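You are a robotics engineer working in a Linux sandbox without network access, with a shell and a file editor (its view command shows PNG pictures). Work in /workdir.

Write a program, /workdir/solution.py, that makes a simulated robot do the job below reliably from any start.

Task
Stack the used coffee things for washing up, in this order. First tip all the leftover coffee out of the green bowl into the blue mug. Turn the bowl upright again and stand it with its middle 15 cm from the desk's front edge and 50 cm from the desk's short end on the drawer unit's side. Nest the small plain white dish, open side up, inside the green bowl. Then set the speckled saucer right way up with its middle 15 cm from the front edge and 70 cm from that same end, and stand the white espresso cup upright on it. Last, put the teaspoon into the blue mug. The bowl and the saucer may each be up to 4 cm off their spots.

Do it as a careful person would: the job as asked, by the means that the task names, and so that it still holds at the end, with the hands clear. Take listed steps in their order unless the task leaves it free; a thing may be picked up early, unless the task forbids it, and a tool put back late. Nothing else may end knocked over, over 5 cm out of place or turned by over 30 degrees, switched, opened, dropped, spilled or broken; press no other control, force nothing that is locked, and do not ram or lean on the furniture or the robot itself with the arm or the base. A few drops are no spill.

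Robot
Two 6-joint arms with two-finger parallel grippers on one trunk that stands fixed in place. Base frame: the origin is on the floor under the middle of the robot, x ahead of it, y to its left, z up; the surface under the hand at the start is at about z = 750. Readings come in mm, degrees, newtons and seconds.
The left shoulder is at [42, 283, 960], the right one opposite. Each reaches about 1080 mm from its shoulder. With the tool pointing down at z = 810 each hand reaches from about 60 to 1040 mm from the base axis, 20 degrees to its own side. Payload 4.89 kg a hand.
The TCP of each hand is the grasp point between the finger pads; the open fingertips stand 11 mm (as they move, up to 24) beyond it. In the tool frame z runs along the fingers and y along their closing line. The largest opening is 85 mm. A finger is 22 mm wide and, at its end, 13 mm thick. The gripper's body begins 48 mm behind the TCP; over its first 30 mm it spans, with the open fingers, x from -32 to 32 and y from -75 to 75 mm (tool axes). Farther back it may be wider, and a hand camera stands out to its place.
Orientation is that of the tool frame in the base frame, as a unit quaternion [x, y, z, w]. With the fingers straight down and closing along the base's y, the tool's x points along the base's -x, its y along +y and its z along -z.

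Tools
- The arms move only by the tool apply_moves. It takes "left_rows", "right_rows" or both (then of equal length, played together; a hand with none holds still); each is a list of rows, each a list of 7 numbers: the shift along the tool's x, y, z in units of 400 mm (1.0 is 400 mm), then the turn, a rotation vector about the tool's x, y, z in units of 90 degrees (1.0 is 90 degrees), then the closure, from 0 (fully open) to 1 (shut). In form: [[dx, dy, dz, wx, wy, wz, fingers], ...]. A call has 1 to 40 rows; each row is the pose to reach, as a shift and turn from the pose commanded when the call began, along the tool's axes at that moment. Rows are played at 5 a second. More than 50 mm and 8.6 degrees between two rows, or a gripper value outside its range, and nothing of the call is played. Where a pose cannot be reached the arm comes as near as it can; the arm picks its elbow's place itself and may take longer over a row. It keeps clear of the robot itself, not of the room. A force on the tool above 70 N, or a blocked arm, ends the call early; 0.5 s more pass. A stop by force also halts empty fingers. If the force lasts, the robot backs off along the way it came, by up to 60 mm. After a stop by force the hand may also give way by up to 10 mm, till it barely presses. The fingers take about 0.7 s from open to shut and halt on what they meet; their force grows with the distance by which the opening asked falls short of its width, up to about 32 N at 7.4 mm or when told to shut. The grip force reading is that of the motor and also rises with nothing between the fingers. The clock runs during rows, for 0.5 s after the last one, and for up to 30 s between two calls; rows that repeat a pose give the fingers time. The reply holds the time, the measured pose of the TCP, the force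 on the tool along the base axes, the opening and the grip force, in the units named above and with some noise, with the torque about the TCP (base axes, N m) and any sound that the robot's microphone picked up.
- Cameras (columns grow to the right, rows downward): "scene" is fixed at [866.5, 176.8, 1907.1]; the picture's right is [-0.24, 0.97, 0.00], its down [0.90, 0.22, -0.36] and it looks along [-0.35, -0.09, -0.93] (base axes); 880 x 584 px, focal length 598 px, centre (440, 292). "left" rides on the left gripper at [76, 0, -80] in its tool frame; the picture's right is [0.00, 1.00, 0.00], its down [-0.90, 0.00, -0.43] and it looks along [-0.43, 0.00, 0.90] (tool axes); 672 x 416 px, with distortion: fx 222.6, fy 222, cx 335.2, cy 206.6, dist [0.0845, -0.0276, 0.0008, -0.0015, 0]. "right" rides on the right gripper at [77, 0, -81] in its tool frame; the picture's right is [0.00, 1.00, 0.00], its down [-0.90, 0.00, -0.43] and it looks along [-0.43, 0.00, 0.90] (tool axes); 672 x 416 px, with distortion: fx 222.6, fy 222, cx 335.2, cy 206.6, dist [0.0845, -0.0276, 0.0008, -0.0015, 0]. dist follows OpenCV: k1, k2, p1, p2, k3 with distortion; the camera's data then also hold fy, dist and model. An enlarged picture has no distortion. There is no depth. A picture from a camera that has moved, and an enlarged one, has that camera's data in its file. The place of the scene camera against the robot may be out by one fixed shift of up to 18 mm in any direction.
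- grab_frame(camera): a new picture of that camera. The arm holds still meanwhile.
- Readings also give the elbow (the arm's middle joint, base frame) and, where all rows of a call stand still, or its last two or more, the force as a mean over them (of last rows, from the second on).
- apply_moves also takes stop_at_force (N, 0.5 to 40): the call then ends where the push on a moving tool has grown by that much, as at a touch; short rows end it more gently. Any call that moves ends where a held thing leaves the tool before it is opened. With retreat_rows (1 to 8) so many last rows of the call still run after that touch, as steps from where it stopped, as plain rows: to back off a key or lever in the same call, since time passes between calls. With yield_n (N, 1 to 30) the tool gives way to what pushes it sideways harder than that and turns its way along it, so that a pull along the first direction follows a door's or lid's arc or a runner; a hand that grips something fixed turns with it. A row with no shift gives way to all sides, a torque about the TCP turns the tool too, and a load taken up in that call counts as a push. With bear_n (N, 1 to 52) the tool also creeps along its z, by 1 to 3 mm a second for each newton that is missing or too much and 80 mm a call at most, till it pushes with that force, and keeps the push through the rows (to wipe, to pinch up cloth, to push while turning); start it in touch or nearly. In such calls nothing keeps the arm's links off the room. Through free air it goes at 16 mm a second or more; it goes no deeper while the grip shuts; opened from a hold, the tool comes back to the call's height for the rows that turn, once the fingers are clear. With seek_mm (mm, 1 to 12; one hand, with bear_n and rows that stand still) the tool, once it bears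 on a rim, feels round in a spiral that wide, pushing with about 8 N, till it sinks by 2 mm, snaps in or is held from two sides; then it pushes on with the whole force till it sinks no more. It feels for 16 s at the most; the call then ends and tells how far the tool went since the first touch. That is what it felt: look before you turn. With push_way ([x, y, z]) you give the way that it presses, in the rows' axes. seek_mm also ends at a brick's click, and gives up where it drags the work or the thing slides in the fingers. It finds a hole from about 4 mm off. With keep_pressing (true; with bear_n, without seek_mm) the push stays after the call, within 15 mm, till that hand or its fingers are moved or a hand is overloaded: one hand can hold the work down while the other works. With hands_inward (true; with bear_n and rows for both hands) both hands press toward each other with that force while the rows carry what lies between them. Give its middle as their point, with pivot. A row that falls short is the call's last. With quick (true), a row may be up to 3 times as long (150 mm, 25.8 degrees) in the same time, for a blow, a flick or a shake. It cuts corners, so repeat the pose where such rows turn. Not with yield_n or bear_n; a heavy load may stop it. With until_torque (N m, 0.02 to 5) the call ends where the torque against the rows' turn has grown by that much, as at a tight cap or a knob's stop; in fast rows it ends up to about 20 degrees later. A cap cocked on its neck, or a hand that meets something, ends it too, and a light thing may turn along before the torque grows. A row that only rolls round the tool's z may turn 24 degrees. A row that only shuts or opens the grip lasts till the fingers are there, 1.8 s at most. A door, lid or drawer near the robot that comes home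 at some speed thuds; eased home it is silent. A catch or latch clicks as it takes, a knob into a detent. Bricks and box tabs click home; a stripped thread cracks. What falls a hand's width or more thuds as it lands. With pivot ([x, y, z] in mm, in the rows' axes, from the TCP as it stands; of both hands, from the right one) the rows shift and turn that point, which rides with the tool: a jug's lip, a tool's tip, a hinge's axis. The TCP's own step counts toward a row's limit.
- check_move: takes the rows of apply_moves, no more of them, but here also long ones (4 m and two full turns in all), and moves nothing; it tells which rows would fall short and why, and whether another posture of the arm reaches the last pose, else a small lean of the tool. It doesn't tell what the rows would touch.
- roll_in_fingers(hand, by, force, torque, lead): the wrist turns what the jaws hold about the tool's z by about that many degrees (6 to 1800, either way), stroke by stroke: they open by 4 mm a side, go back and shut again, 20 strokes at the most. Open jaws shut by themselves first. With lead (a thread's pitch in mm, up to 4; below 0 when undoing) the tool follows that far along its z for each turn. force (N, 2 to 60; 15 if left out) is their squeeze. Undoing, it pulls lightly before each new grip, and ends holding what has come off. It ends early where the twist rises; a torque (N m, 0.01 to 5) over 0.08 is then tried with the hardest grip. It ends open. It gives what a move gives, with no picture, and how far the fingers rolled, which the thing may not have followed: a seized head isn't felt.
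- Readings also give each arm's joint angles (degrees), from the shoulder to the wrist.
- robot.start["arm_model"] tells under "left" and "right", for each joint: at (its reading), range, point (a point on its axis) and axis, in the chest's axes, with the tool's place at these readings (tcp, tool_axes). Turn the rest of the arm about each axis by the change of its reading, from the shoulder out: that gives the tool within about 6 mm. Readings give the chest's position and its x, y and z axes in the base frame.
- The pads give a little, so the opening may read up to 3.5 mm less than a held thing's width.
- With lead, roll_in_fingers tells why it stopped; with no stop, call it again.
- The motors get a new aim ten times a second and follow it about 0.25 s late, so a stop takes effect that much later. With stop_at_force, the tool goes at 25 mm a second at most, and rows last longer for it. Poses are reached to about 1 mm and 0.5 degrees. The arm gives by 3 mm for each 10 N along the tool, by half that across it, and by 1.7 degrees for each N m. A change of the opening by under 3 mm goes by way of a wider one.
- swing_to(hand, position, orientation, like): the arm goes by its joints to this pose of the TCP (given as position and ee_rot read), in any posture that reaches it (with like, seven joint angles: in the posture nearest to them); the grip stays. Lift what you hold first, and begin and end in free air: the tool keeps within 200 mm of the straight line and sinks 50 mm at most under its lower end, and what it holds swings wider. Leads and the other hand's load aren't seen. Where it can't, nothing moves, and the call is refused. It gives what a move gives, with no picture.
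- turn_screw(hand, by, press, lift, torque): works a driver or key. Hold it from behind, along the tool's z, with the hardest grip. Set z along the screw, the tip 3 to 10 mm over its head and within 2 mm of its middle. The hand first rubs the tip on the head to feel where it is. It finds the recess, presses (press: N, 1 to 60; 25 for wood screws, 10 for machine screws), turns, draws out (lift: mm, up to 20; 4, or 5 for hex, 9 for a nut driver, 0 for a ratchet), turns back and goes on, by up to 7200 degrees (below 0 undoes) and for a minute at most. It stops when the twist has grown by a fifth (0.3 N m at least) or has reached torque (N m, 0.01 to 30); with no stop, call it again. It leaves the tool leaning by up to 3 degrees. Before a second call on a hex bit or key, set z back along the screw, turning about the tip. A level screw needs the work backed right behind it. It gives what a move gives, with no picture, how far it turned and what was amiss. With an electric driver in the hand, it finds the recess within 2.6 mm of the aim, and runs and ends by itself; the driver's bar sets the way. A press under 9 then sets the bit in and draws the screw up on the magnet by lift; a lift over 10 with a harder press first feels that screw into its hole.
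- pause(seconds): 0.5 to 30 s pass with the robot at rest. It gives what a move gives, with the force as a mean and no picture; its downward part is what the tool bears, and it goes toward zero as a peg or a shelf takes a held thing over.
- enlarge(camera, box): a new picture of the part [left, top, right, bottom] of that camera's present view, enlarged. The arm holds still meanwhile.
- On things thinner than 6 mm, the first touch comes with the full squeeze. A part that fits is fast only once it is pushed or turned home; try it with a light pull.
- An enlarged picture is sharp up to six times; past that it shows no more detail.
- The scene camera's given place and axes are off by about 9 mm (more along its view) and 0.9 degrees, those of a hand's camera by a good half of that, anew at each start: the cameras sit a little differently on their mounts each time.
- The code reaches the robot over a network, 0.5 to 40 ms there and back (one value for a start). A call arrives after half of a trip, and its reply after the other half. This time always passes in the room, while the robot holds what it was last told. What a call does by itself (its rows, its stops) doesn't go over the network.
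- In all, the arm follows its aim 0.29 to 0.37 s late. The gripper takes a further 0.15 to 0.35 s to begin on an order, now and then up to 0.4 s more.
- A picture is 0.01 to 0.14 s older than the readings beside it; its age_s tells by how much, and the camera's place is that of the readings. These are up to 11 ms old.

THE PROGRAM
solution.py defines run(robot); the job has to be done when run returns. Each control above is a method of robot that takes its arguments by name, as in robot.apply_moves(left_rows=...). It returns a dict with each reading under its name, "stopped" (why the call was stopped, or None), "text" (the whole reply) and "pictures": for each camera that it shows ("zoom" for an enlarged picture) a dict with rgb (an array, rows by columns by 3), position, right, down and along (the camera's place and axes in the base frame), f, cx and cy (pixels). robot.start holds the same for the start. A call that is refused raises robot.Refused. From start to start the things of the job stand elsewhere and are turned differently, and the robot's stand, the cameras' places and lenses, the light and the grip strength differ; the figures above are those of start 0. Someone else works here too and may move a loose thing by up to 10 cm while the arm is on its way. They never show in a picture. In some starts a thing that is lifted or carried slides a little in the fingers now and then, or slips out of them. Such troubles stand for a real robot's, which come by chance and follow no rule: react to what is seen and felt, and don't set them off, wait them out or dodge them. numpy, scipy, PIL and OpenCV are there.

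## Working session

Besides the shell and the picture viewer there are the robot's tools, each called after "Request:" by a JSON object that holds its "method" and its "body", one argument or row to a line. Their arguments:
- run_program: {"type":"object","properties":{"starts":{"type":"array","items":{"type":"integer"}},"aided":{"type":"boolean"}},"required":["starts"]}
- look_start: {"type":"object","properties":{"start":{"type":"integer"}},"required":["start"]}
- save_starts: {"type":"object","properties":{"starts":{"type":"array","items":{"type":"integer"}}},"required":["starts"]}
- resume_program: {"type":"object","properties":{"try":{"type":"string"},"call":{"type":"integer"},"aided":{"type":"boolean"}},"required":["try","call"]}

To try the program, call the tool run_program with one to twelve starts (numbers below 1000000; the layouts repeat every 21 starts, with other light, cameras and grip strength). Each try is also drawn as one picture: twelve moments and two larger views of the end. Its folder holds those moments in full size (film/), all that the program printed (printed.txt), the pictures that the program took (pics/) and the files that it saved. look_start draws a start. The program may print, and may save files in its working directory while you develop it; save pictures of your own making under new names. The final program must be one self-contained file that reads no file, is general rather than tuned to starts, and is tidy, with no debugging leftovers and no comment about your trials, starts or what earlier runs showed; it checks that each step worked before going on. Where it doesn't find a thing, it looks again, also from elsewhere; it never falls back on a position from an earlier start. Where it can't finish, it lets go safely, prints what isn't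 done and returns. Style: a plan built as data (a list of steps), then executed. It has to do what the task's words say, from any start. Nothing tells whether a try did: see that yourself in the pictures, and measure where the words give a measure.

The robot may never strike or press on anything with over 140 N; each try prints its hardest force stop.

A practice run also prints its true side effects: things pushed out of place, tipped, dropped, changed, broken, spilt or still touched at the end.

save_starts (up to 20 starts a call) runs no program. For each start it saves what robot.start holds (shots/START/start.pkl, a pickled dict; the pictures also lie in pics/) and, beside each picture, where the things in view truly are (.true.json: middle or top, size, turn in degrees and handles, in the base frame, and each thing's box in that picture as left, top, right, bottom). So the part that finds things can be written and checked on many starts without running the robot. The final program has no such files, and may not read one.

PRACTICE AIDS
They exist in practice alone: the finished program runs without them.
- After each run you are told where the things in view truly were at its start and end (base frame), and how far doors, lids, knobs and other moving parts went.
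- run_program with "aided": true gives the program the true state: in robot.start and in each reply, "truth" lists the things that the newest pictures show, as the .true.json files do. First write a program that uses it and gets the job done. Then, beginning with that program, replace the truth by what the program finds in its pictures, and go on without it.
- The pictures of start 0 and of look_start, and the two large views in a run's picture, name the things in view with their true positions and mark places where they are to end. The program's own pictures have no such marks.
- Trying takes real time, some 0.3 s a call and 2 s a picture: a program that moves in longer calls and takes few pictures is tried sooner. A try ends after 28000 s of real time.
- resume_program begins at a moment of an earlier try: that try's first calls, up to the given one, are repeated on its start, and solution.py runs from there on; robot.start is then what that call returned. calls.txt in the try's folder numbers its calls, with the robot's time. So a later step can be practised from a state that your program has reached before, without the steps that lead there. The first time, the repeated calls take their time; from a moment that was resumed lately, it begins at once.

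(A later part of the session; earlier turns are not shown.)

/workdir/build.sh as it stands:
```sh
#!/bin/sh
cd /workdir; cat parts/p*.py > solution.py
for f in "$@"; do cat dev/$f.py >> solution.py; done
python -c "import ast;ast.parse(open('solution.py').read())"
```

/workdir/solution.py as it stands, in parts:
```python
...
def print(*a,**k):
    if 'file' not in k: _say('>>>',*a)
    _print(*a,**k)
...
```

Request:
{"method": "run_program", "body": {
  "starts": [223,230,307,308,309,310,311,312,313,314],
  "aided": true
}}

```text
start 223: the program ran to its end; ended at 288 s after 136 calls; force stops 0; side effects: none; picture: runs/040_start223/film.png
truly, at the start (base frame, mm): slop bowl middle [598.0, 2.0, 779.0], turned 1.0 degrees; mug middle [499.0, -280.0, 797.0], turned -94.0 degrees; side desk top top [500.0, 50.0, 750.0], turned -90.0 degrees; sugar dish middle [835.0, 160.0, 765.0], turned -90.0 degrees; saucer middle [745.0, -125.0, 758.0], turned -90.0 degrees; espresso cup middle [860.0, -200.0, 778.0], turned -130.0 degrees; teaspoon middle [826.0, 12.0, 757.0], turned 157.0 degrees; cleaning cloth middle [678.0, 193.0, 751.0]; pencil middle [680.0, 350.0, 754.0], turned 7.0 degrees
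truly, at the end (base frame, mm): slop bowl middle [448.0, 101.0, 779.0], turned 24.0 degrees; mug middle [498.0, -280.0, 797.0], turned -94.0 degrees; side desk top top [500.0, 50.0, 750.0], turned -90.0 degrees; sugar dish middle [451.0, 99.0, 769.0], turned -33.0 degrees; saucer middle [452.0, -99.0, 758.0], turned -89.0 degrees; espresso cup middle [460.0, -99.0, 783.0], turned -1.0 degrees; teaspoon middle [491.0, -278.0, 818.0], turned 59.0 degrees; a tuning key middle [419.0, -699.0, 773.0], turned to -0.0 degrees (shut 0.0, open 540.0); e tuning key middle [408.0, -751.0, 773.0], turned to -0.0 degrees (shut 0.0, open 540.0); d tuning key middle [506.0, -688.0, 773.0], turned to 0.0 degrees (shut 0.0, open 540.0); g tuning key middle [519.0, -743.0, 773.0], turned to 0.0 degrees (shut 0.0, open 540.0); pencil middle [680.0, 350.0, 754.0], turned 7.0 degrees
truly, parts that move: tuner power button slides from 0 (shut) to 2 (open) mm: -0 at the start, -0 to -0 on the way, -0 at the end; a tuning key turns from 0 (shut) to 540 (open) degrees: -0 at the start, -0 to -0 on the way, -0 at the end; e tuning key turns from 0 (shut) to 540 (open) degrees: -0 at the start, -0 to -0 on the way, -0 at the end; d tuning key turns from 0 (shut) to 540 (open) degrees: 0 at the start, 0 to 0 on the way, 0 at the end; bass c piano key slides from 0 (shut) to 6 (open) mm: -0 at the start, -0 to -0 on the way, -0 at the end; bass d piano key slides from 0 (shut) to 6 (open) mm: -0 at the start, -0 to -0 on the way, -0 at the end; bass c sharp piano key slides from 0 (shut) to 6 (open) mm: -0 at the start, -0 to -0 on the way, -0 at the end; desk lamp switch slides from 0 (shut) to 2 (open) mm: -0 at the start, -0 to -0 on the way, -0 at the end
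tip the coffee out of the green bowl into the blue mug: the green bowl is not in the fingers
done: tip the coffee out of the green bowl into the blue mug
done: stand the green bowl 15 cm from the front edge and 50 cm from the end
done: stand the white dish in the green bowl
done: stand the saucer 15 cm from the front edge and 70 cm from the end
done: stand the espresso cup in the saucer
done: put the teaspoon into the blue mug
done: look over the stacks once more

start 230: the program ran to its end; ended at 313 s after 149 calls; force stops 0; side effects: none; picture: runs/040_start230/film.png
truly, at the start (base frame, mm): slop bowl middle [670.0, 55.0, 779.0], turned -90.0 degrees; mug middle [529.0, -273.0, 797.0], turned -33.0 degrees; side desk top top [550.0, 100.0, 750.0], turned -90.0 degrees; sugar dish middle [885.0, 210.0, 765.0], turned -90.0 degrees; saucer middle [795.0, -75.0, 758.0], turned -90.0 degrees; espresso cup middle [910.0, -150.0, 778.0], turned -130.0 degrees; teaspoon middle [800.0, 40.0, 757.0], turned -28.0 degrees; tuner power button middle [647.0, -252.0, 770.0], slid to -0.0 (shut 0.0, open 2.0); chromatic tuner middle [665.0, -220.0, 758.0], turned -96.0 degrees; cleaning cloth middle [728.0, 243.0, 751.0]; pick middle [651.0, -115.0, 751.0], turned 112.0 degrees; pencil middle [730.0, 400.0, 754.0], turned 7.0 degrees
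truly, at the end (base frame, mm): slop bowl middle [500.0, 153.0, 779.0], turned -72.0 degrees; mug middle [529.0, -273.0, 797.0], turned -33.0 degrees; side desk top top [550.0, 100.0, 750.0], turned -90.0 degrees; sugar dish middle [499.0, 149.0, 769.0], turned -60.0 degrees; saucer middle [499.0, -51.0, 758.0], turned -91.0 degrees; espresso cup middle [497.0, -61.0, 783.0], turned -114.0 degrees; teaspoon middle [505.0, -251.0, 817.0], turned -61.0 degrees; a tuning key middle [469.0, -649.0, 773.0], turned to -0.0 degrees (shut 0.0, open 540.0); e tuning key middle [458.0, -701.0, 773.0], turned to -0.0 degrees (shut 0.0, open 540.0); d tuning key middle [556.0, -638.0, 773.0], turned to 0.0 degrees (shut 0.0, open 540.0); g tuning key middle [569.0, -693.0, 773.0], turned to 0.0 degrees (shut 0.0, open 540.0)
truly, parts that move: tuner power button slides from 0 (shut) to 2 (open) mm: -0 at the start, -0 to -0 on the way, -0 at the end; d tuning key turns from 0 (shut) to 540 (open) degrees: 0 at the start, 0 to 0 on the way, 0 at the end; g tuning key turns from 0 (shut) to 540 (open) degrees: 0 at the start, 0 to 0 on the way, 0 at the end; bass c piano key slides from 0 (shut) to 6 (open) mm: -0 at the start, -0 to -0 on the way, -0 at the end; bass d piano key slides from 0 (shut) to 6 (open) mm: -0 at the start, -0 to -0 on the way, -0 at the end; bass e piano key slides from 0 (shut) to 6 (open) mm: -0 at the start, -0 to -0 on the way, -0 at the end; bass f piano key slides from 0 (shut) to 6 (open) mm: -0 at the start, -0 to -0 on the way, -0 at the end; bass c sharp piano key slides from 0 (shut) to 6 (open) mm: -0 at the start, -0 to -0 on the way, -0 at the end
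done: tip the coffee out of the green bowl into the blue mug
done: stand the green bowl 15 cm from the front edge and 50 cm from the end
done: stand the white dish in the green bowl
done: stand the saucer 15 cm from the front edge and 70 cm from the end
stand the espresso cup in the saucer: the espresso cup touched too soon on its way down
done: stand the espresso cup in the saucer
done: put the teaspoon into the blue mug
done: look over the stacks once more

start 307: the program ran to its end; ended at 288 s after 133 calls; force stops 0; side effects: none; picture: runs/040_start307/film.png
truly, at the start (base frame, mm): slop bowl middle [598.0, 2.0, 779.0], turned 1.0 degrees; mug middle [499.0, -280.0, 797.0], turned -94.0 degrees; side desk top top [500.0, 50.0, 750.0], turned -90.0 degrees; sugar dish middle [835.0, 160.0, 765.0], turned -90.0 degrees; saucer middle [745.0, -125.0, 758.0], turned -90.0 degrees; espresso cup middle [860.0, -200.0, 778.0], turned -130.0 degrees; teaspoon middle [826.0, 12.0, 757.0], turned 157.0 degrees; tuner power button middle [597.0, -302.0, 770.0], slid to -0.0 (shut 0.0, open 2.0); chromatic tuner middle [615.0, -270.0, 758.0], turned -96.0 degrees; pick middle [709.0, -296.0, 750.0], turned -36.0 degrees; pick middle [696.0, -254.0, 750.0], turned 147.0 degrees; bass c piano key middle [740.0, -529.0, 777.0], slid to -0.0 (shut 0.0, open 6.0); pick middle [601.0, -165.0, 751.0], turned 112.0 degrees; bass c sharp piano key middle [760.0, -538.0, 781.0], slid to -0.0 (shut 0.0, open 6.0); bass d piano key middle [740.0, -549.0, 777.0], slid to -0.0 (shut 0.0, open 6.0); pick middle [635.0, -142.0, 751.0], turned 9.0 degrees
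truly, at the end (base frame, mm): slop bowl middle [446.0, 103.0, 779.0], turned 16.0 degrees; mug middle [499.0, -280.0, 797.0], turned -93.0 degrees; side desk top top [500.0, 50.0, 750.0], turned -90.0 degrees; sugar dish middle [445.0, 101.0, 769.0], turned -26.0 degrees; saucer middle [445.0, -98.0, 758.0], turned -154.0 degrees; espresso cup middle [454.0, -99.0, 783.0], turned 0.0 degrees; teaspoon middle [490.0, -276.0, 819.0], turned 62.0 degrees; a tuning key middle [419.0, -699.0, 773.0], turned to -0.0 degrees (shut 0.0, open 540.0); e tuning key middle [408.0, -751.0, 773.0], turned to -0.0 degrees (shut 0.0, open 540.0); d tuning key middle [506.0, -688.0, 773.0], turned to 0.0 degrees (shut 0.0, open 540.0); g tuning key middle [519.0, -743.0, 773.0], turned to 0.0 degrees (shut 0.0, open 540.0); pencil middle [680.0, 350.0, 754.0], turned 7.0 degrees
truly, parts that move: tuner power button slides from 0 (shut) to 2 (open) mm: -0 at the start, -0 to -0 on the way, -0 at the end; bass c piano key slides from 0 (shut) to 6 (open) mm: -0 at the start, -0 to -0 on the way, -0 at the end; bass c sharp piano key slides from 0 (shut) to 6 (open) mm: -0 at the start, -0 to -0 on the way, -0 at the end; bass d piano key slides from 0 (shut) to 6 (open) mm: -0 at the start, -0 to -0 on the way, -0 at the end; bass e piano key slides from 0 (shut) to 6 (open) mm: -0 at the start, -0 to -0 on the way, -0 at the end; d tuning key turns from 0 (shut) to 540 (open) degrees: 0 at the start, 0 to 0 on the way, 0 at the end; a tuning key turns from 0 (shut) to 540 (open) degrees: -0 at the start, -0 to -0 on the way, -0 at the end; desk lamp switch slides from 0 (shut) to 2 (open) mm: -0 at the start, -0 to -0 on the way, -0 at the end
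done: tip the coffee out of the green bowl into the blue mug
done: stand the green bowl 15 cm from the front edge and 50 cm from the end
done: stand the white dish in the green bowl
stand the saucer 15 cm from the front edge and 70 cm from the end: the saucer is not where it was
done: stand the saucer 15 cm from the front edge and 70 cm from the end
done: stand the espresso cup in the saucer
done: put the teaspoon into the blue mug
done: look over the stacks once more

start 308: the program ran to its end; ended at 282 s after 126 calls; force stops 0; side effects: none; picture: runs/040_start308/film.png
truly, at the start (base frame, mm): slop bowl middle [670.0, 105.0, 779.0], turned -90.0 degrees; mug middle [405.0, -208.0, 797.0], turned -9.0 degrees; side desk top top [550.0, 150.0, 750.0], turned -90.0 degrees; sugar dish middle [885.0, 260.0, 765.0], turned -90.0 degrees; saucer middle [795.0, -25.0, 758.0], turned -90.0 degrees; espresso cup middle [910.0, -100.0, 778.0], turned -130.0 degrees; teaspoon middle [887.0, 85.0, 757.0], turned -177.0 degrees; tuner power button middle [647.0, -202.0, 770.0], slid to -0.0 (shut 0.0, open 2.0); chromatic tuner middle [665.0, -170.0, 758.0], turned -96.0 degrees
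truly, at the end (base frame, mm): slop bowl middle [506.0, 181.0, 779.0], turned -117.0 degrees; mug middle [405.0, -208.0, 797.0], turned -9.0 degrees; side desk top top [550.0, 150.0, 750.0], turned -90.0 degrees; sugar dish middle [506.0, 180.0, 769.0], turned -61.0 degrees; saucer middle [498.0, 2.0, 758.0], turned -92.0 degrees; espresso cup middle [499.0, -10.0, 783.0], turned -74.0 degrees; teaspoon middle [371.0, -214.0, 819.0], turned 30.0 degrees; a tuning key middle [469.0, -599.0, 773.0], turned to -0.0 degrees (shut 0.0, open 540.0); e tuning key middle [458.0, -651.0, 773.0], turned to -0.0 degrees (shut 0.0, open 540.0); d tuning key middle [556.0, -588.0, 773.0], turned to 0.0 degrees (shut 0.0, open 540.0); g tuning key middle [569.0, -643.0, 773.0], turned to 0.0 degrees (shut 0.0, open 540.0)
truly, parts that move: tuner power button slides from 0 (shut) to 2 (open) mm: -0 at the start, -0 to -0 on the way, -0 at the end; a tuning key turns from 0 (shut) to 540 (open) degrees: -0 at the start, -0 to -0 on the way, -0 at the end; e tuning key turns from 0 (shut) to 540 (open) degrees: -0 at the start, -0 to -0 on the way, -0 at the end; d tuning key turns from 0 (shut) to 540 (open) degrees: 0 at the start, 0 to 0 on the way, 0 at the end; g tuning key turns from 0 (shut) to 540 (open) degrees: 0 at the start, 0 to 0 on the way, 0 at the end; top drawer unit drawer slides from 0 (shut) to 455 (open) mm: 0 at the start, 0 to 0 on the way, 0 at the end; desk lamp switch slides from 0 (shut) to 2 (open) mm: -0 at the start, -0 to -0 on the way, -0 at the end
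done: tip the coffee out of the green bowl into the blue mug
stand the green bowl 15 cm from the front edge and 50 cm from the end: stopped in row 17 (right hand): the held thing left the tool; the commanded pose is now the measured one
done: stand the green bowl 15 cm from the front edge and 50 cm from the end
done: stand the white dish in the green bowl
done: stand the saucer 15 cm from the front edge and 70 cm from the end
done: stand the espresso cup in the saucer
done: put the teaspoon into the blue mug
done: look over the stacks once more

start 309: the program ran to its end; ended at 274 s after 127 calls; force stops 0; side effects: none; picture: runs/040_start309/film.png
truly, at the start (base frame, mm): slop bowl middle [620.0, 55.0, 779.0], turned -90.0 degrees; mug middle [425.0, -248.0, 797.0], turned -137.0 degrees; side desk top top [500.0, 100.0, 750.0], turned -90.0 degrees; sugar dish middle [835.0, 210.0, 765.0], turned -90.0 degrees; saucer middle [745.0, -75.0, 758.0], turned -90.0 degrees; espresso cup middle [860.0, -150.0, 778.0], turned -130.0 degrees; teaspoon middle [835.0, 115.0, 757.0], turned 4.0 degrees
truly, at the end (base frame, mm): slop bowl middle [445.0, 153.0, 779.0], turned -150.0 degrees; mug middle [425.0, -248.0, 797.0], turned -137.0 degrees; side desk top top [500.0, 100.0, 750.0], turned -90.0 degrees; sugar dish middle [444.0, 153.0, 769.0], turned -44.0 degrees; saucer middle [445.0, -49.0, 758.0], turned -164.0 degrees; espresso cup middle [454.0, -58.0, 783.0], turned -51.0 degrees; teaspoon middle [423.0, -245.0, 819.0], turned 30.0 degrees; a tuning key middle [419.0, -649.0, 773.0], turned to -0.0 degrees (shut 0.0, open 540.0); e tuning key middle [408.0, -701.0, 773.0], turned to -0.0 degrees (shut 0.0, open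 540.0); d tuning key middle [506.0, -638.0, 773.0], turned to 0.0 degrees (shut 0.0, open 540.0); g tuning key middle [519.0, -693.0, 773.0], turned to 0.0 degrees (shut 0.0, open 540.0)
truly, parts that move: tuner power button slides from 0 (shut) to 2 (open) mm: -0 at the start, -0 to -0 on the way, -0 at the end; a tuning key turns from 0 (shut) to 540 (open) degrees: -0 at the start, -0 to -0 on the way, -0 at the end; e tuning key turns from 0 (shut) to 540 (open) degrees: -0 at the start, -0 to -0 on the way, -0 at the end; d tuning key turns from 0 (shut) to 540 (open) degrees: 0 at the start, 0 to 0 on the way, 0 at the end; g tuning key turns from 0 (shut) to 540 (open) degrees: 0 at the start, 0 to 0 on the way, 0 at the end; bass c piano key slides from 0 (shut) to 6 (open) mm: -0 at the start, -0 to -0 on the way, -0 at the end; bass d piano key slides from 0 (shut) to 6 (open) mm: -0 at the start, -0 to -0 on the way, -0 at the end; bass c sharp piano key slides from 0 (shut) to 6 (open) mm: -0 at the start, -0 to -0 on the way, -0 at the end
done: tip the coffee out of the green bowl into the blue mug
done: stand the green bowl 15 cm from the front edge and 50 cm from the end
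done: stand the white dish in the green bowl
done: stand the saucer 15 cm from the front edge and 70 cm from the end
done: stand the espresso cup in the saucer
done: put the teaspoon into the blue mug
done: look over the stacks once more

start 310: the program ran to its end; ended at 266 s after 125 calls; force stops 0; side effects: none; picture: runs/040_start310/film.png
truly, at the start (base frame, mm): slop bowl middle [595.0, -36.0, 779.0], turned -165.0 degrees; mug middle [372.0, -373.0, 797.0], turned 67.0 degrees; side desk top top [500.0, 50.0, 750.0], turned -90.0 degrees; sugar dish middle [835.0, 161.0, 765.0], turned -90.0 degrees; saucer middle [745.0, -125.0, 758.0], turned -90.0 degrees; espresso cup middle [860.0, -200.0, 778.0], turned -130.0 degrees; teaspoon middle [844.0, 1.0, 757.0], turned -179.0 degrees; cleaning cloth middle [678.0, 193.0, 751.0]; pencil middle [680.0, 350.0, 754.0], turned 7.0 degrees
truly, at the end (base frame, mm): slop bowl middle [447.0, 102.0, 779.0], turned 119.0 degrees; mug middle [372.0, -373.0, 797.0], turned 67.0 degrees; side desk top top [500.0, 50.0, 750.0], turned -90.0 degrees; sugar dish middle [450.0, 100.0, 769.0], turned -30.0 degrees; saucer middle [448.0, -99.0, 758.0], turned -91.0 degrees; espresso cup middle [454.0, -108.0, 783.0], turned -60.0 degrees; teaspoon middle [366.0, -407.0, 818.0], turned 89.0 degrees; a tuning key middle [419.0, -699.0, 773.0], turned to -0.0 degrees (shut 0.0, open 540.0); e tuning key middle [408.0, -751.0, 773.0], turned to -0.0 degrees (shut 0.0, open 540.0); d tuning key middle [506.0, -688.0, 773.0], turned to 0.0 degrees (shut 0.0, open 540.0); g tuning key middle [519.0, -743.0, 773.0], turned to 0.0 degrees (shut 0.0, open 540.0); pencil middle [680.0, 350.0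, 754.0], turned 7.0 degrees
truly, parts that move: tuner power button slides from 0 (shut) to 2 (open) mm: -0 at the start, -0 to -0 on the way, -0 at the end; a tuning key turns from 0 (shut) to 540 (open) degrees: -0 at the start, -0 to -0 on the way, -0 at the end; e tuning key turns from 0 (shut) to 540 (open) degrees: -0 at the start, -0 to -0 on the way, -0 at the end; d tuning key turns from 0 (shut) to 540 (open) degrees: 0 at the start, 0 to 0 on the way, 0 at the end; g tuning key turns from 0 (shut) to 540 (open) degrees: 0 at the start, 0 to 0 on the way, 0 at the end; desk lamp switch slides from 0 (shut) to 2 (open) mm: -0 at the start, -0 to -0 on the way, -0 at the end; bass c piano key slides from 0 (shut) to 6 (open) mm: -0 at the start, -0 to -0 on the way, -0 at the end; bass d piano key slides from 0 (shut) to 6 (open) mm: -0 at the start, -0 to -0 on the way, -0 at the end
done: tip the coffee out of the green bowl into the blue mug
done: stand the green bowl 15 cm from the front edge and 50 cm from the end
done: stand the white dish in the green bowl
done: stand the saucer 15 cm from the front edge and 70 cm from the end
done: stand the espresso cup in the saucer
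done: put the teaspoon into the blue mug
done: look over the stacks once more

start 311: the program ran to its end; ended at 275 s after 128 calls; force stops 0; side effects: none; picture: runs/040_start311/film.png
truly, at the start (base frame, mm): slop bowl middle [670.0, 5.0, 779.0], turned -90.0 degrees; mug middle [405.0, -294.0, 797.0], turned 29.0 degrees; side desk top top [550.0, 50.0, 750.0], turned -90.0 degrees; sugar dish middle [998.0, 37.0, 765.0], turned -22.0 degrees; saucer middle [795.0, -125.0, 758.0], turned -90.0 degrees; espresso cup middle [944.0, -214.0, 778.0], turned -78.0 degrees; teaspoon middle [800.0, -10.0, 757.0], turned -28.0 degrees
truly, at the end (base frame, mm): slop bowl middle [496.0, 102.0, 779.0], turned -152.0 degrees; mug middle [405.0, -294.0, 797.0], turned 29.0 degrees; side desk top top [550.0, 50.0, 750.0], turned -90.0 degrees; sugar dish middle [491.0, 100.0, 769.0], turned 36.0 degrees; saucer middle [496.0, -99.0, 758.0], turned -90.0 degrees; espresso cup middle [490.0, -107.0, 783.0], turned -123.0 degrees; teaspoon middle [380.0, -289.0, 818.0], turned -61.0 degrees; a tuning key middle [469.0, -699.0, 773.0], turned to -0.0 degrees (shut 0.0, open 540.0); e tuning key middle [458.0, -751.0, 773.0], turned to -0.0 degrees (shut 0.0, open 540.0); d tuning key middle [556.0, -688.0, 773.0], turned to 0.0 degrees (shut 0.0, open 540.0)
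truly, parts that move: tuner power button slides from 0 (shut) to 2 (open) mm: -0 at the start, -0 to -0 on the way, -0 at the end; a tuning key turns from 0 (shut) to 540 (open) degrees: -0 at the start, -0 to -0 on the way, -0 at the end; e tuning key turns from 0 (shut) to 540 (open) degrees: -0 at the start, -0 to -0 on the way, -0 at the end; d tuning key turns from 0 (shut) to 540 (open) degrees: 0 at the start, 0 to 0 on the way, 0 at the end; top drawer unit drawer slides from 0 (shut) to 455 (open) mm: 0 at the start, 0 to 0 on the way, 0 at the end
done: tip the coffee out of the green bowl into the blue mug
done: stand the green bowl 15 cm from the front edge and 50 cm from the end
done: stand the white dish in the green bowl
done: stand the saucer 15 cm from the front edge and 70 cm from the end
done: stand the espresso cup in the saucer
done: put the teaspoon into the blue mug
done: look over the stacks once more

start 312: the program ran to its end; ended at 299 s after 136 calls; force stops 0; side effects: none; picture: runs/040_start312/film.png
truly, at the start (base frame, mm): slop bowl middle [588.0, 36.0, 779.0], turned -169.0 degrees; mug middle [490.0, -331.0, 797.0], turned 143.0 degrees; side desk top top [500.0, 100.0, 750.0], turned -90.0 degrees; sugar dish middle [1028.0, 89.0, 765.0], turned 104.0 degrees; saucer middle [745.0, -75.0, 758.0], turned -90.0 degrees; espresso cup middle [860.0, -150.0, 778.0], turned -130.0 degrees; teaspoon middle [750.0, 40.0, 757.0], turned -28.0 degrees; tuner power button middle [598.0, -252.0, 770.0], slid to -0.0 (shut 0.0, open 2.0); cleaning cloth middle [678.0, 243.0, 751.0]; chromatic tuner middle [615.0, -220.0, 758.0], turned -96.0 degrees
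truly, at the end (base frame, mm): slop bowl middle [450.0, 154.0, 779.0], turned 130.0 degrees; mug middle [490.0, -331.0, 797.0], turned 144.0 degrees; side desk top top [500.0, 100.0, 750.0], turned -90.0 degrees; sugar dish middle [451.0, 156.0, 769.0], turned 137.0 degrees; saucer middle [451.0, -48.0, 758.0], turned -91.0 degrees; espresso cup middle [460.0, -59.0, 783.0], turned -61.0 degrees; teaspoon middle [504.0, -325.0, 818.0], turned -90.0 degrees; a tuning key middle [419.0, -649.0, 773.0], turned to -0.0 degrees (shut 0.0, open 540.0); e tuning key middle [408.0, -701.0, 773.0], turned to -0.0 degrees (shut 0.0, open 540.0); d tuning key middle [506.0, -638.0, 773.0], turned to 0.0 degrees (shut 0.0, open 540.0); g tuning key middle [519.0, -693.0, 773.0], turned to 0.0 degrees (shut 0.0, open 540.0)
truly, parts that move: tuner power button slides from 0 (shut) to 2 (open) mm: -0 at the start, -0 to -0 on the way, -0 at the end; a tuning key turns from 0 (shut) to 540 (open) degrees: -0 at the start, -0 to -0 on the way, -0 at the end; e tuning key turns from 0 (shut) to 540 (open) degrees: -0 at the start, -0 to -0 on the way, -0 at the end; d tuning key turns from 0 (shut) to 540 (open) degrees: 0 at the start, 0 to 0 on the way, 0 at the end; bass c piano key slides from 0 (shut) to 6 (open) mm: -0 at the start, -0 to -0 on the way, -0 at the end; bass d piano key slides from 0 (shut) to 6 (open) mm: -0 at the start, -0 to -0 on the way, -0 at the end; bass c sharp piano key slides from 0 (shut) to 6 (open) mm: -0 at the start, -0 to -0 on the way, -0 at the end; bass e piano key slides from 0 (shut) to 6 (open) mm: -0 at the start, -0 to -0 on the way, -0 at the end
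done: tip the coffee out of the green bowl into the blue mug
done: stand the green bowl 15 cm from the front edge and 50 cm from the end
stand the white dish in the green bowl: the white dish is not where it was
done: stand the white dish in the green bowl
done: stand the saucer 15 cm from the front edge and 70 cm from the end
done: stand the espresso cup in the saucer
done: put the teaspoon into the blue mug
done: look over the stacks once more

start 313: the program ran to its end; ended at 299 s after 135 calls; force stops 0; side effects: none; picture: runs/040_start313/film.png
truly, at the start (base frame, mm): slop bowl middle [689.0, -19.0, 779.0], turned -105.0 degrees; mug middle [509.0, -253.0, 797.0], turned 114.0 degrees; side desk top top [600.0, 50.0, 750.0], turned -90.0 degrees; sugar dish middle [935.0, 160.0, 765.0], turned -90.0 degrees; saucer middle [845.0, -125.0, 758.0], turned -90.0 degrees; espresso cup middle [960.0, -200.0, 778.0], turned -130.0 degrees; teaspoon middle [903.0, 23.0, 757.0], turned -133.0 degrees
truly, at the end (base frame, mm): slop bowl middle [550.0, 103.0, 779.0], turned -94.0 degrees; mug middle [509.0, -253.0, 797.0], turned 115.0 degrees; side desk top top [600.0, 50.0, 750.0], turned -90.0 degrees; sugar dish middle [552.0, 102.0, 769.0], turned -58.0 degrees; saucer middle [546.0, -97.0, 758.0], turned 176.0 degrees; espresso cup middle [554.0, -105.0, 783.0], turned -45.0 degrees; teaspoon middle [508.0, -255.0, 818.0], turned -62.0 degrees; a tuning key middle [519.0, -699.0, 773.0], turned to -0.0 degrees (shut 0.0, open 540.0); e tuning key middle [508.0, -751.0, 773.0], turned to -0.0 degrees (shut 0.0, open 540.0)
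truly, parts that move: tuner power button slides from 0 (shut) to 2 (open) mm: -0 at the start, -0 to -0 on the way, -0 at the end; a tuning key turns from 0 (shut) to 540 (open) degrees: -0 at the start, -0 to -0 on the way, -0 at the end; e tuning key turns from 0 (shut) to 540 (open) degrees: -0 at the start, -0 to -0 on the way, -0 at the end; d tuning key turns from 0 (shut) to 540 (open) degrees: 0 at the start, 0 to 0 on the way, 0 at the end; g tuning key turns from 0 (shut) to 540 (open) degrees: 0 at the start, 0 to 0 on the way, 0 at the end; bass c piano key slides from 0 (shut) to 6 (open) mm: -0 at the start, -0 to -0 on the way, -0 at the end; desk lamp switch slides from 0 (shut) to 2 (open) mm: -0 at the start, -0 to -0 on the way, -0 at the end; bass d piano key slides from 0 (shut) to 6 (open) mm: -0 at the start, -0 to -0 on the way, -0 at the end
done: tip the coffee out of the green bowl into the blue mug
done: stand the green bowl 15 cm from the front edge and 50 cm from the end
done: stand the white dish in the green bowl
stand the saucer 15 cm from the front edge and 70 cm from the end: the saucer is not where it was
done: stand the saucer 15 cm from the front edge and 70 cm from the end
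done: stand the espresso cup in the saucer
done: put the teaspoon into the blue mug
done: look over the stacks once more

start 314: the program ran to its end; ended at 267 s after 128 calls; force stops 0; side effects: none; picture: runs/040_start314/film.png
truly, at the start (base frame, mm): slop bowl middle [670.0, 55.0, 779.0], turned -90.0 degrees; mug middle [529.0, -273.0, 797.0], turned -33.0 degrees; side desk top top [550.0, 100.0, 750.0], turned -90.0 degrees; sugar dish middle [885.0, 210.0, 765.0], turned -90.0 degrees; saucer middle [795.0, -75.0, 758.0], turned -90.0 degrees; espresso cup middle [910.0, -150.0, 778.0], turned -130.0 degrees; teaspoon middle [800.0, 40.0, 757.0], turned -28.0 degrees
truly, at the end (base frame, mm): slop bowl middle [499.0, 154.0, 779.0], turned -72.0 degrees; mug middle [529.0, -273.0, 797.0], turned -33.0 degrees; side desk top top [550.0, 100.0, 750.0], turned -90.0 degrees; sugar dish middle [498.0, 155.0, 769.0], turned -60.0 degrees; saucer middle [498.0, -48.0, 758.0], turned -91.0 degrees; espresso cup middle [502.0, -62.0, 783.0], turned -76.0 degrees; teaspoon middle [505.0, -248.0, 818.0], turned -59.0 degrees; a tuning key middle [469.0, -649.0, 773.0], turned to -0.0 degrees (shut 0.0, open 540.0); e tuning key middle [458.0, -701.0, 773.0], turned to -0.0 degrees (shut 0.0, open 540.0); d tuning key middle [556.0, -638.0, 773.0], turned to 0.0 degrees (shut 0.0, open 540.0); g tuning key middle [569.0, -693.0, 773.0], turned to 0.0 degrees (shut 0.0, open 540.0)
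truly, parts that move: tuner power button slides from 0 (shut) to 2 (open) mm: -0 at the start, -0 to -0 on the way, -0 at the end; a tuning key turns from 0 (shut) to 540 (open) degrees: -0 at the start, -0 to -0 on the way, -0 at the end; e tuning key turns from 0 (shut) to 540 (open) degrees: -0 at the start, -0 to -0 on the way, -0 at the end; d tuning key turns from 0 (shut) to 540 (open) degrees: 0 at the start, 0 to 0 on the way, 0 at the end; g tuning key turns from 0 (shut) to 540 (open) degrees: 0 at the start, 0 to 0 on the way, 0 at the end; bass c piano key slides from 0 (shut) to 6 (open) mm: -0 at the start, -0 to -0 on the way, -0 at the end; bass d piano key slides from 0 (shut) to 6 (open) mm: -0 at the start, -0 to -0 on the way, -0 at the end; bass e piano key slides from 0 (shut) to 6 (open) mm: -0 at the start, -0 to -0 on the way, -0 at the end
done: tip the coffee out of the green bowl into the blue mug
done: stand the green bowl 15 cm from the front edge and 50 cm from the end
done: stand the white dish in the green bowl
done: stand the saucer 15 cm from the front edge and 70 cm from the end
done: stand the espresso cup in the saucer
done: put the teaspoon into the blue mug
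done: look over the stacks once more
```

```bash
cd /workdir; cp -r parts /tmp/parts_040; ./build.sh; python -m pyflakes solution.py 2>&1 | head; python - <<'E'
import ast,re
s=open('/workdir/solution.py').read(); t=ast.parse(s)
names=[n.name for n in ast.walk(t) if isinstance(n,(ast.FunctionDef,ast.ClassDef))]
names+=[x.id for n in t.body if isinstance(n,ast.Assign) for tt in n.targets for x in ast.walk(tt) if isinstance(x,ast.Name)]
names+=[a.asname or a.name for n in t.body if isinstance(n,(ast.Import,ast.ImportFrom)) for a in n.names]
print([n for n in set(names) if len(re.findall(r'\b'+n+r'\b',s))<2], len(s.split('\n')), max(map(len,s.split('\n'))))
E
cat > dev/judge.py <<'E'
# reads pasted end states is not possible; prints what a run's printed.txt holds
import sys,glob
for d in sys.argv[1:]:
    print(d,[l.strip()[-70:] for l in open(d+'/printed.txt') if not l.startswith('done')])
E
```

```text
python3.13: No module named pyflakes
[] 1555 127
```

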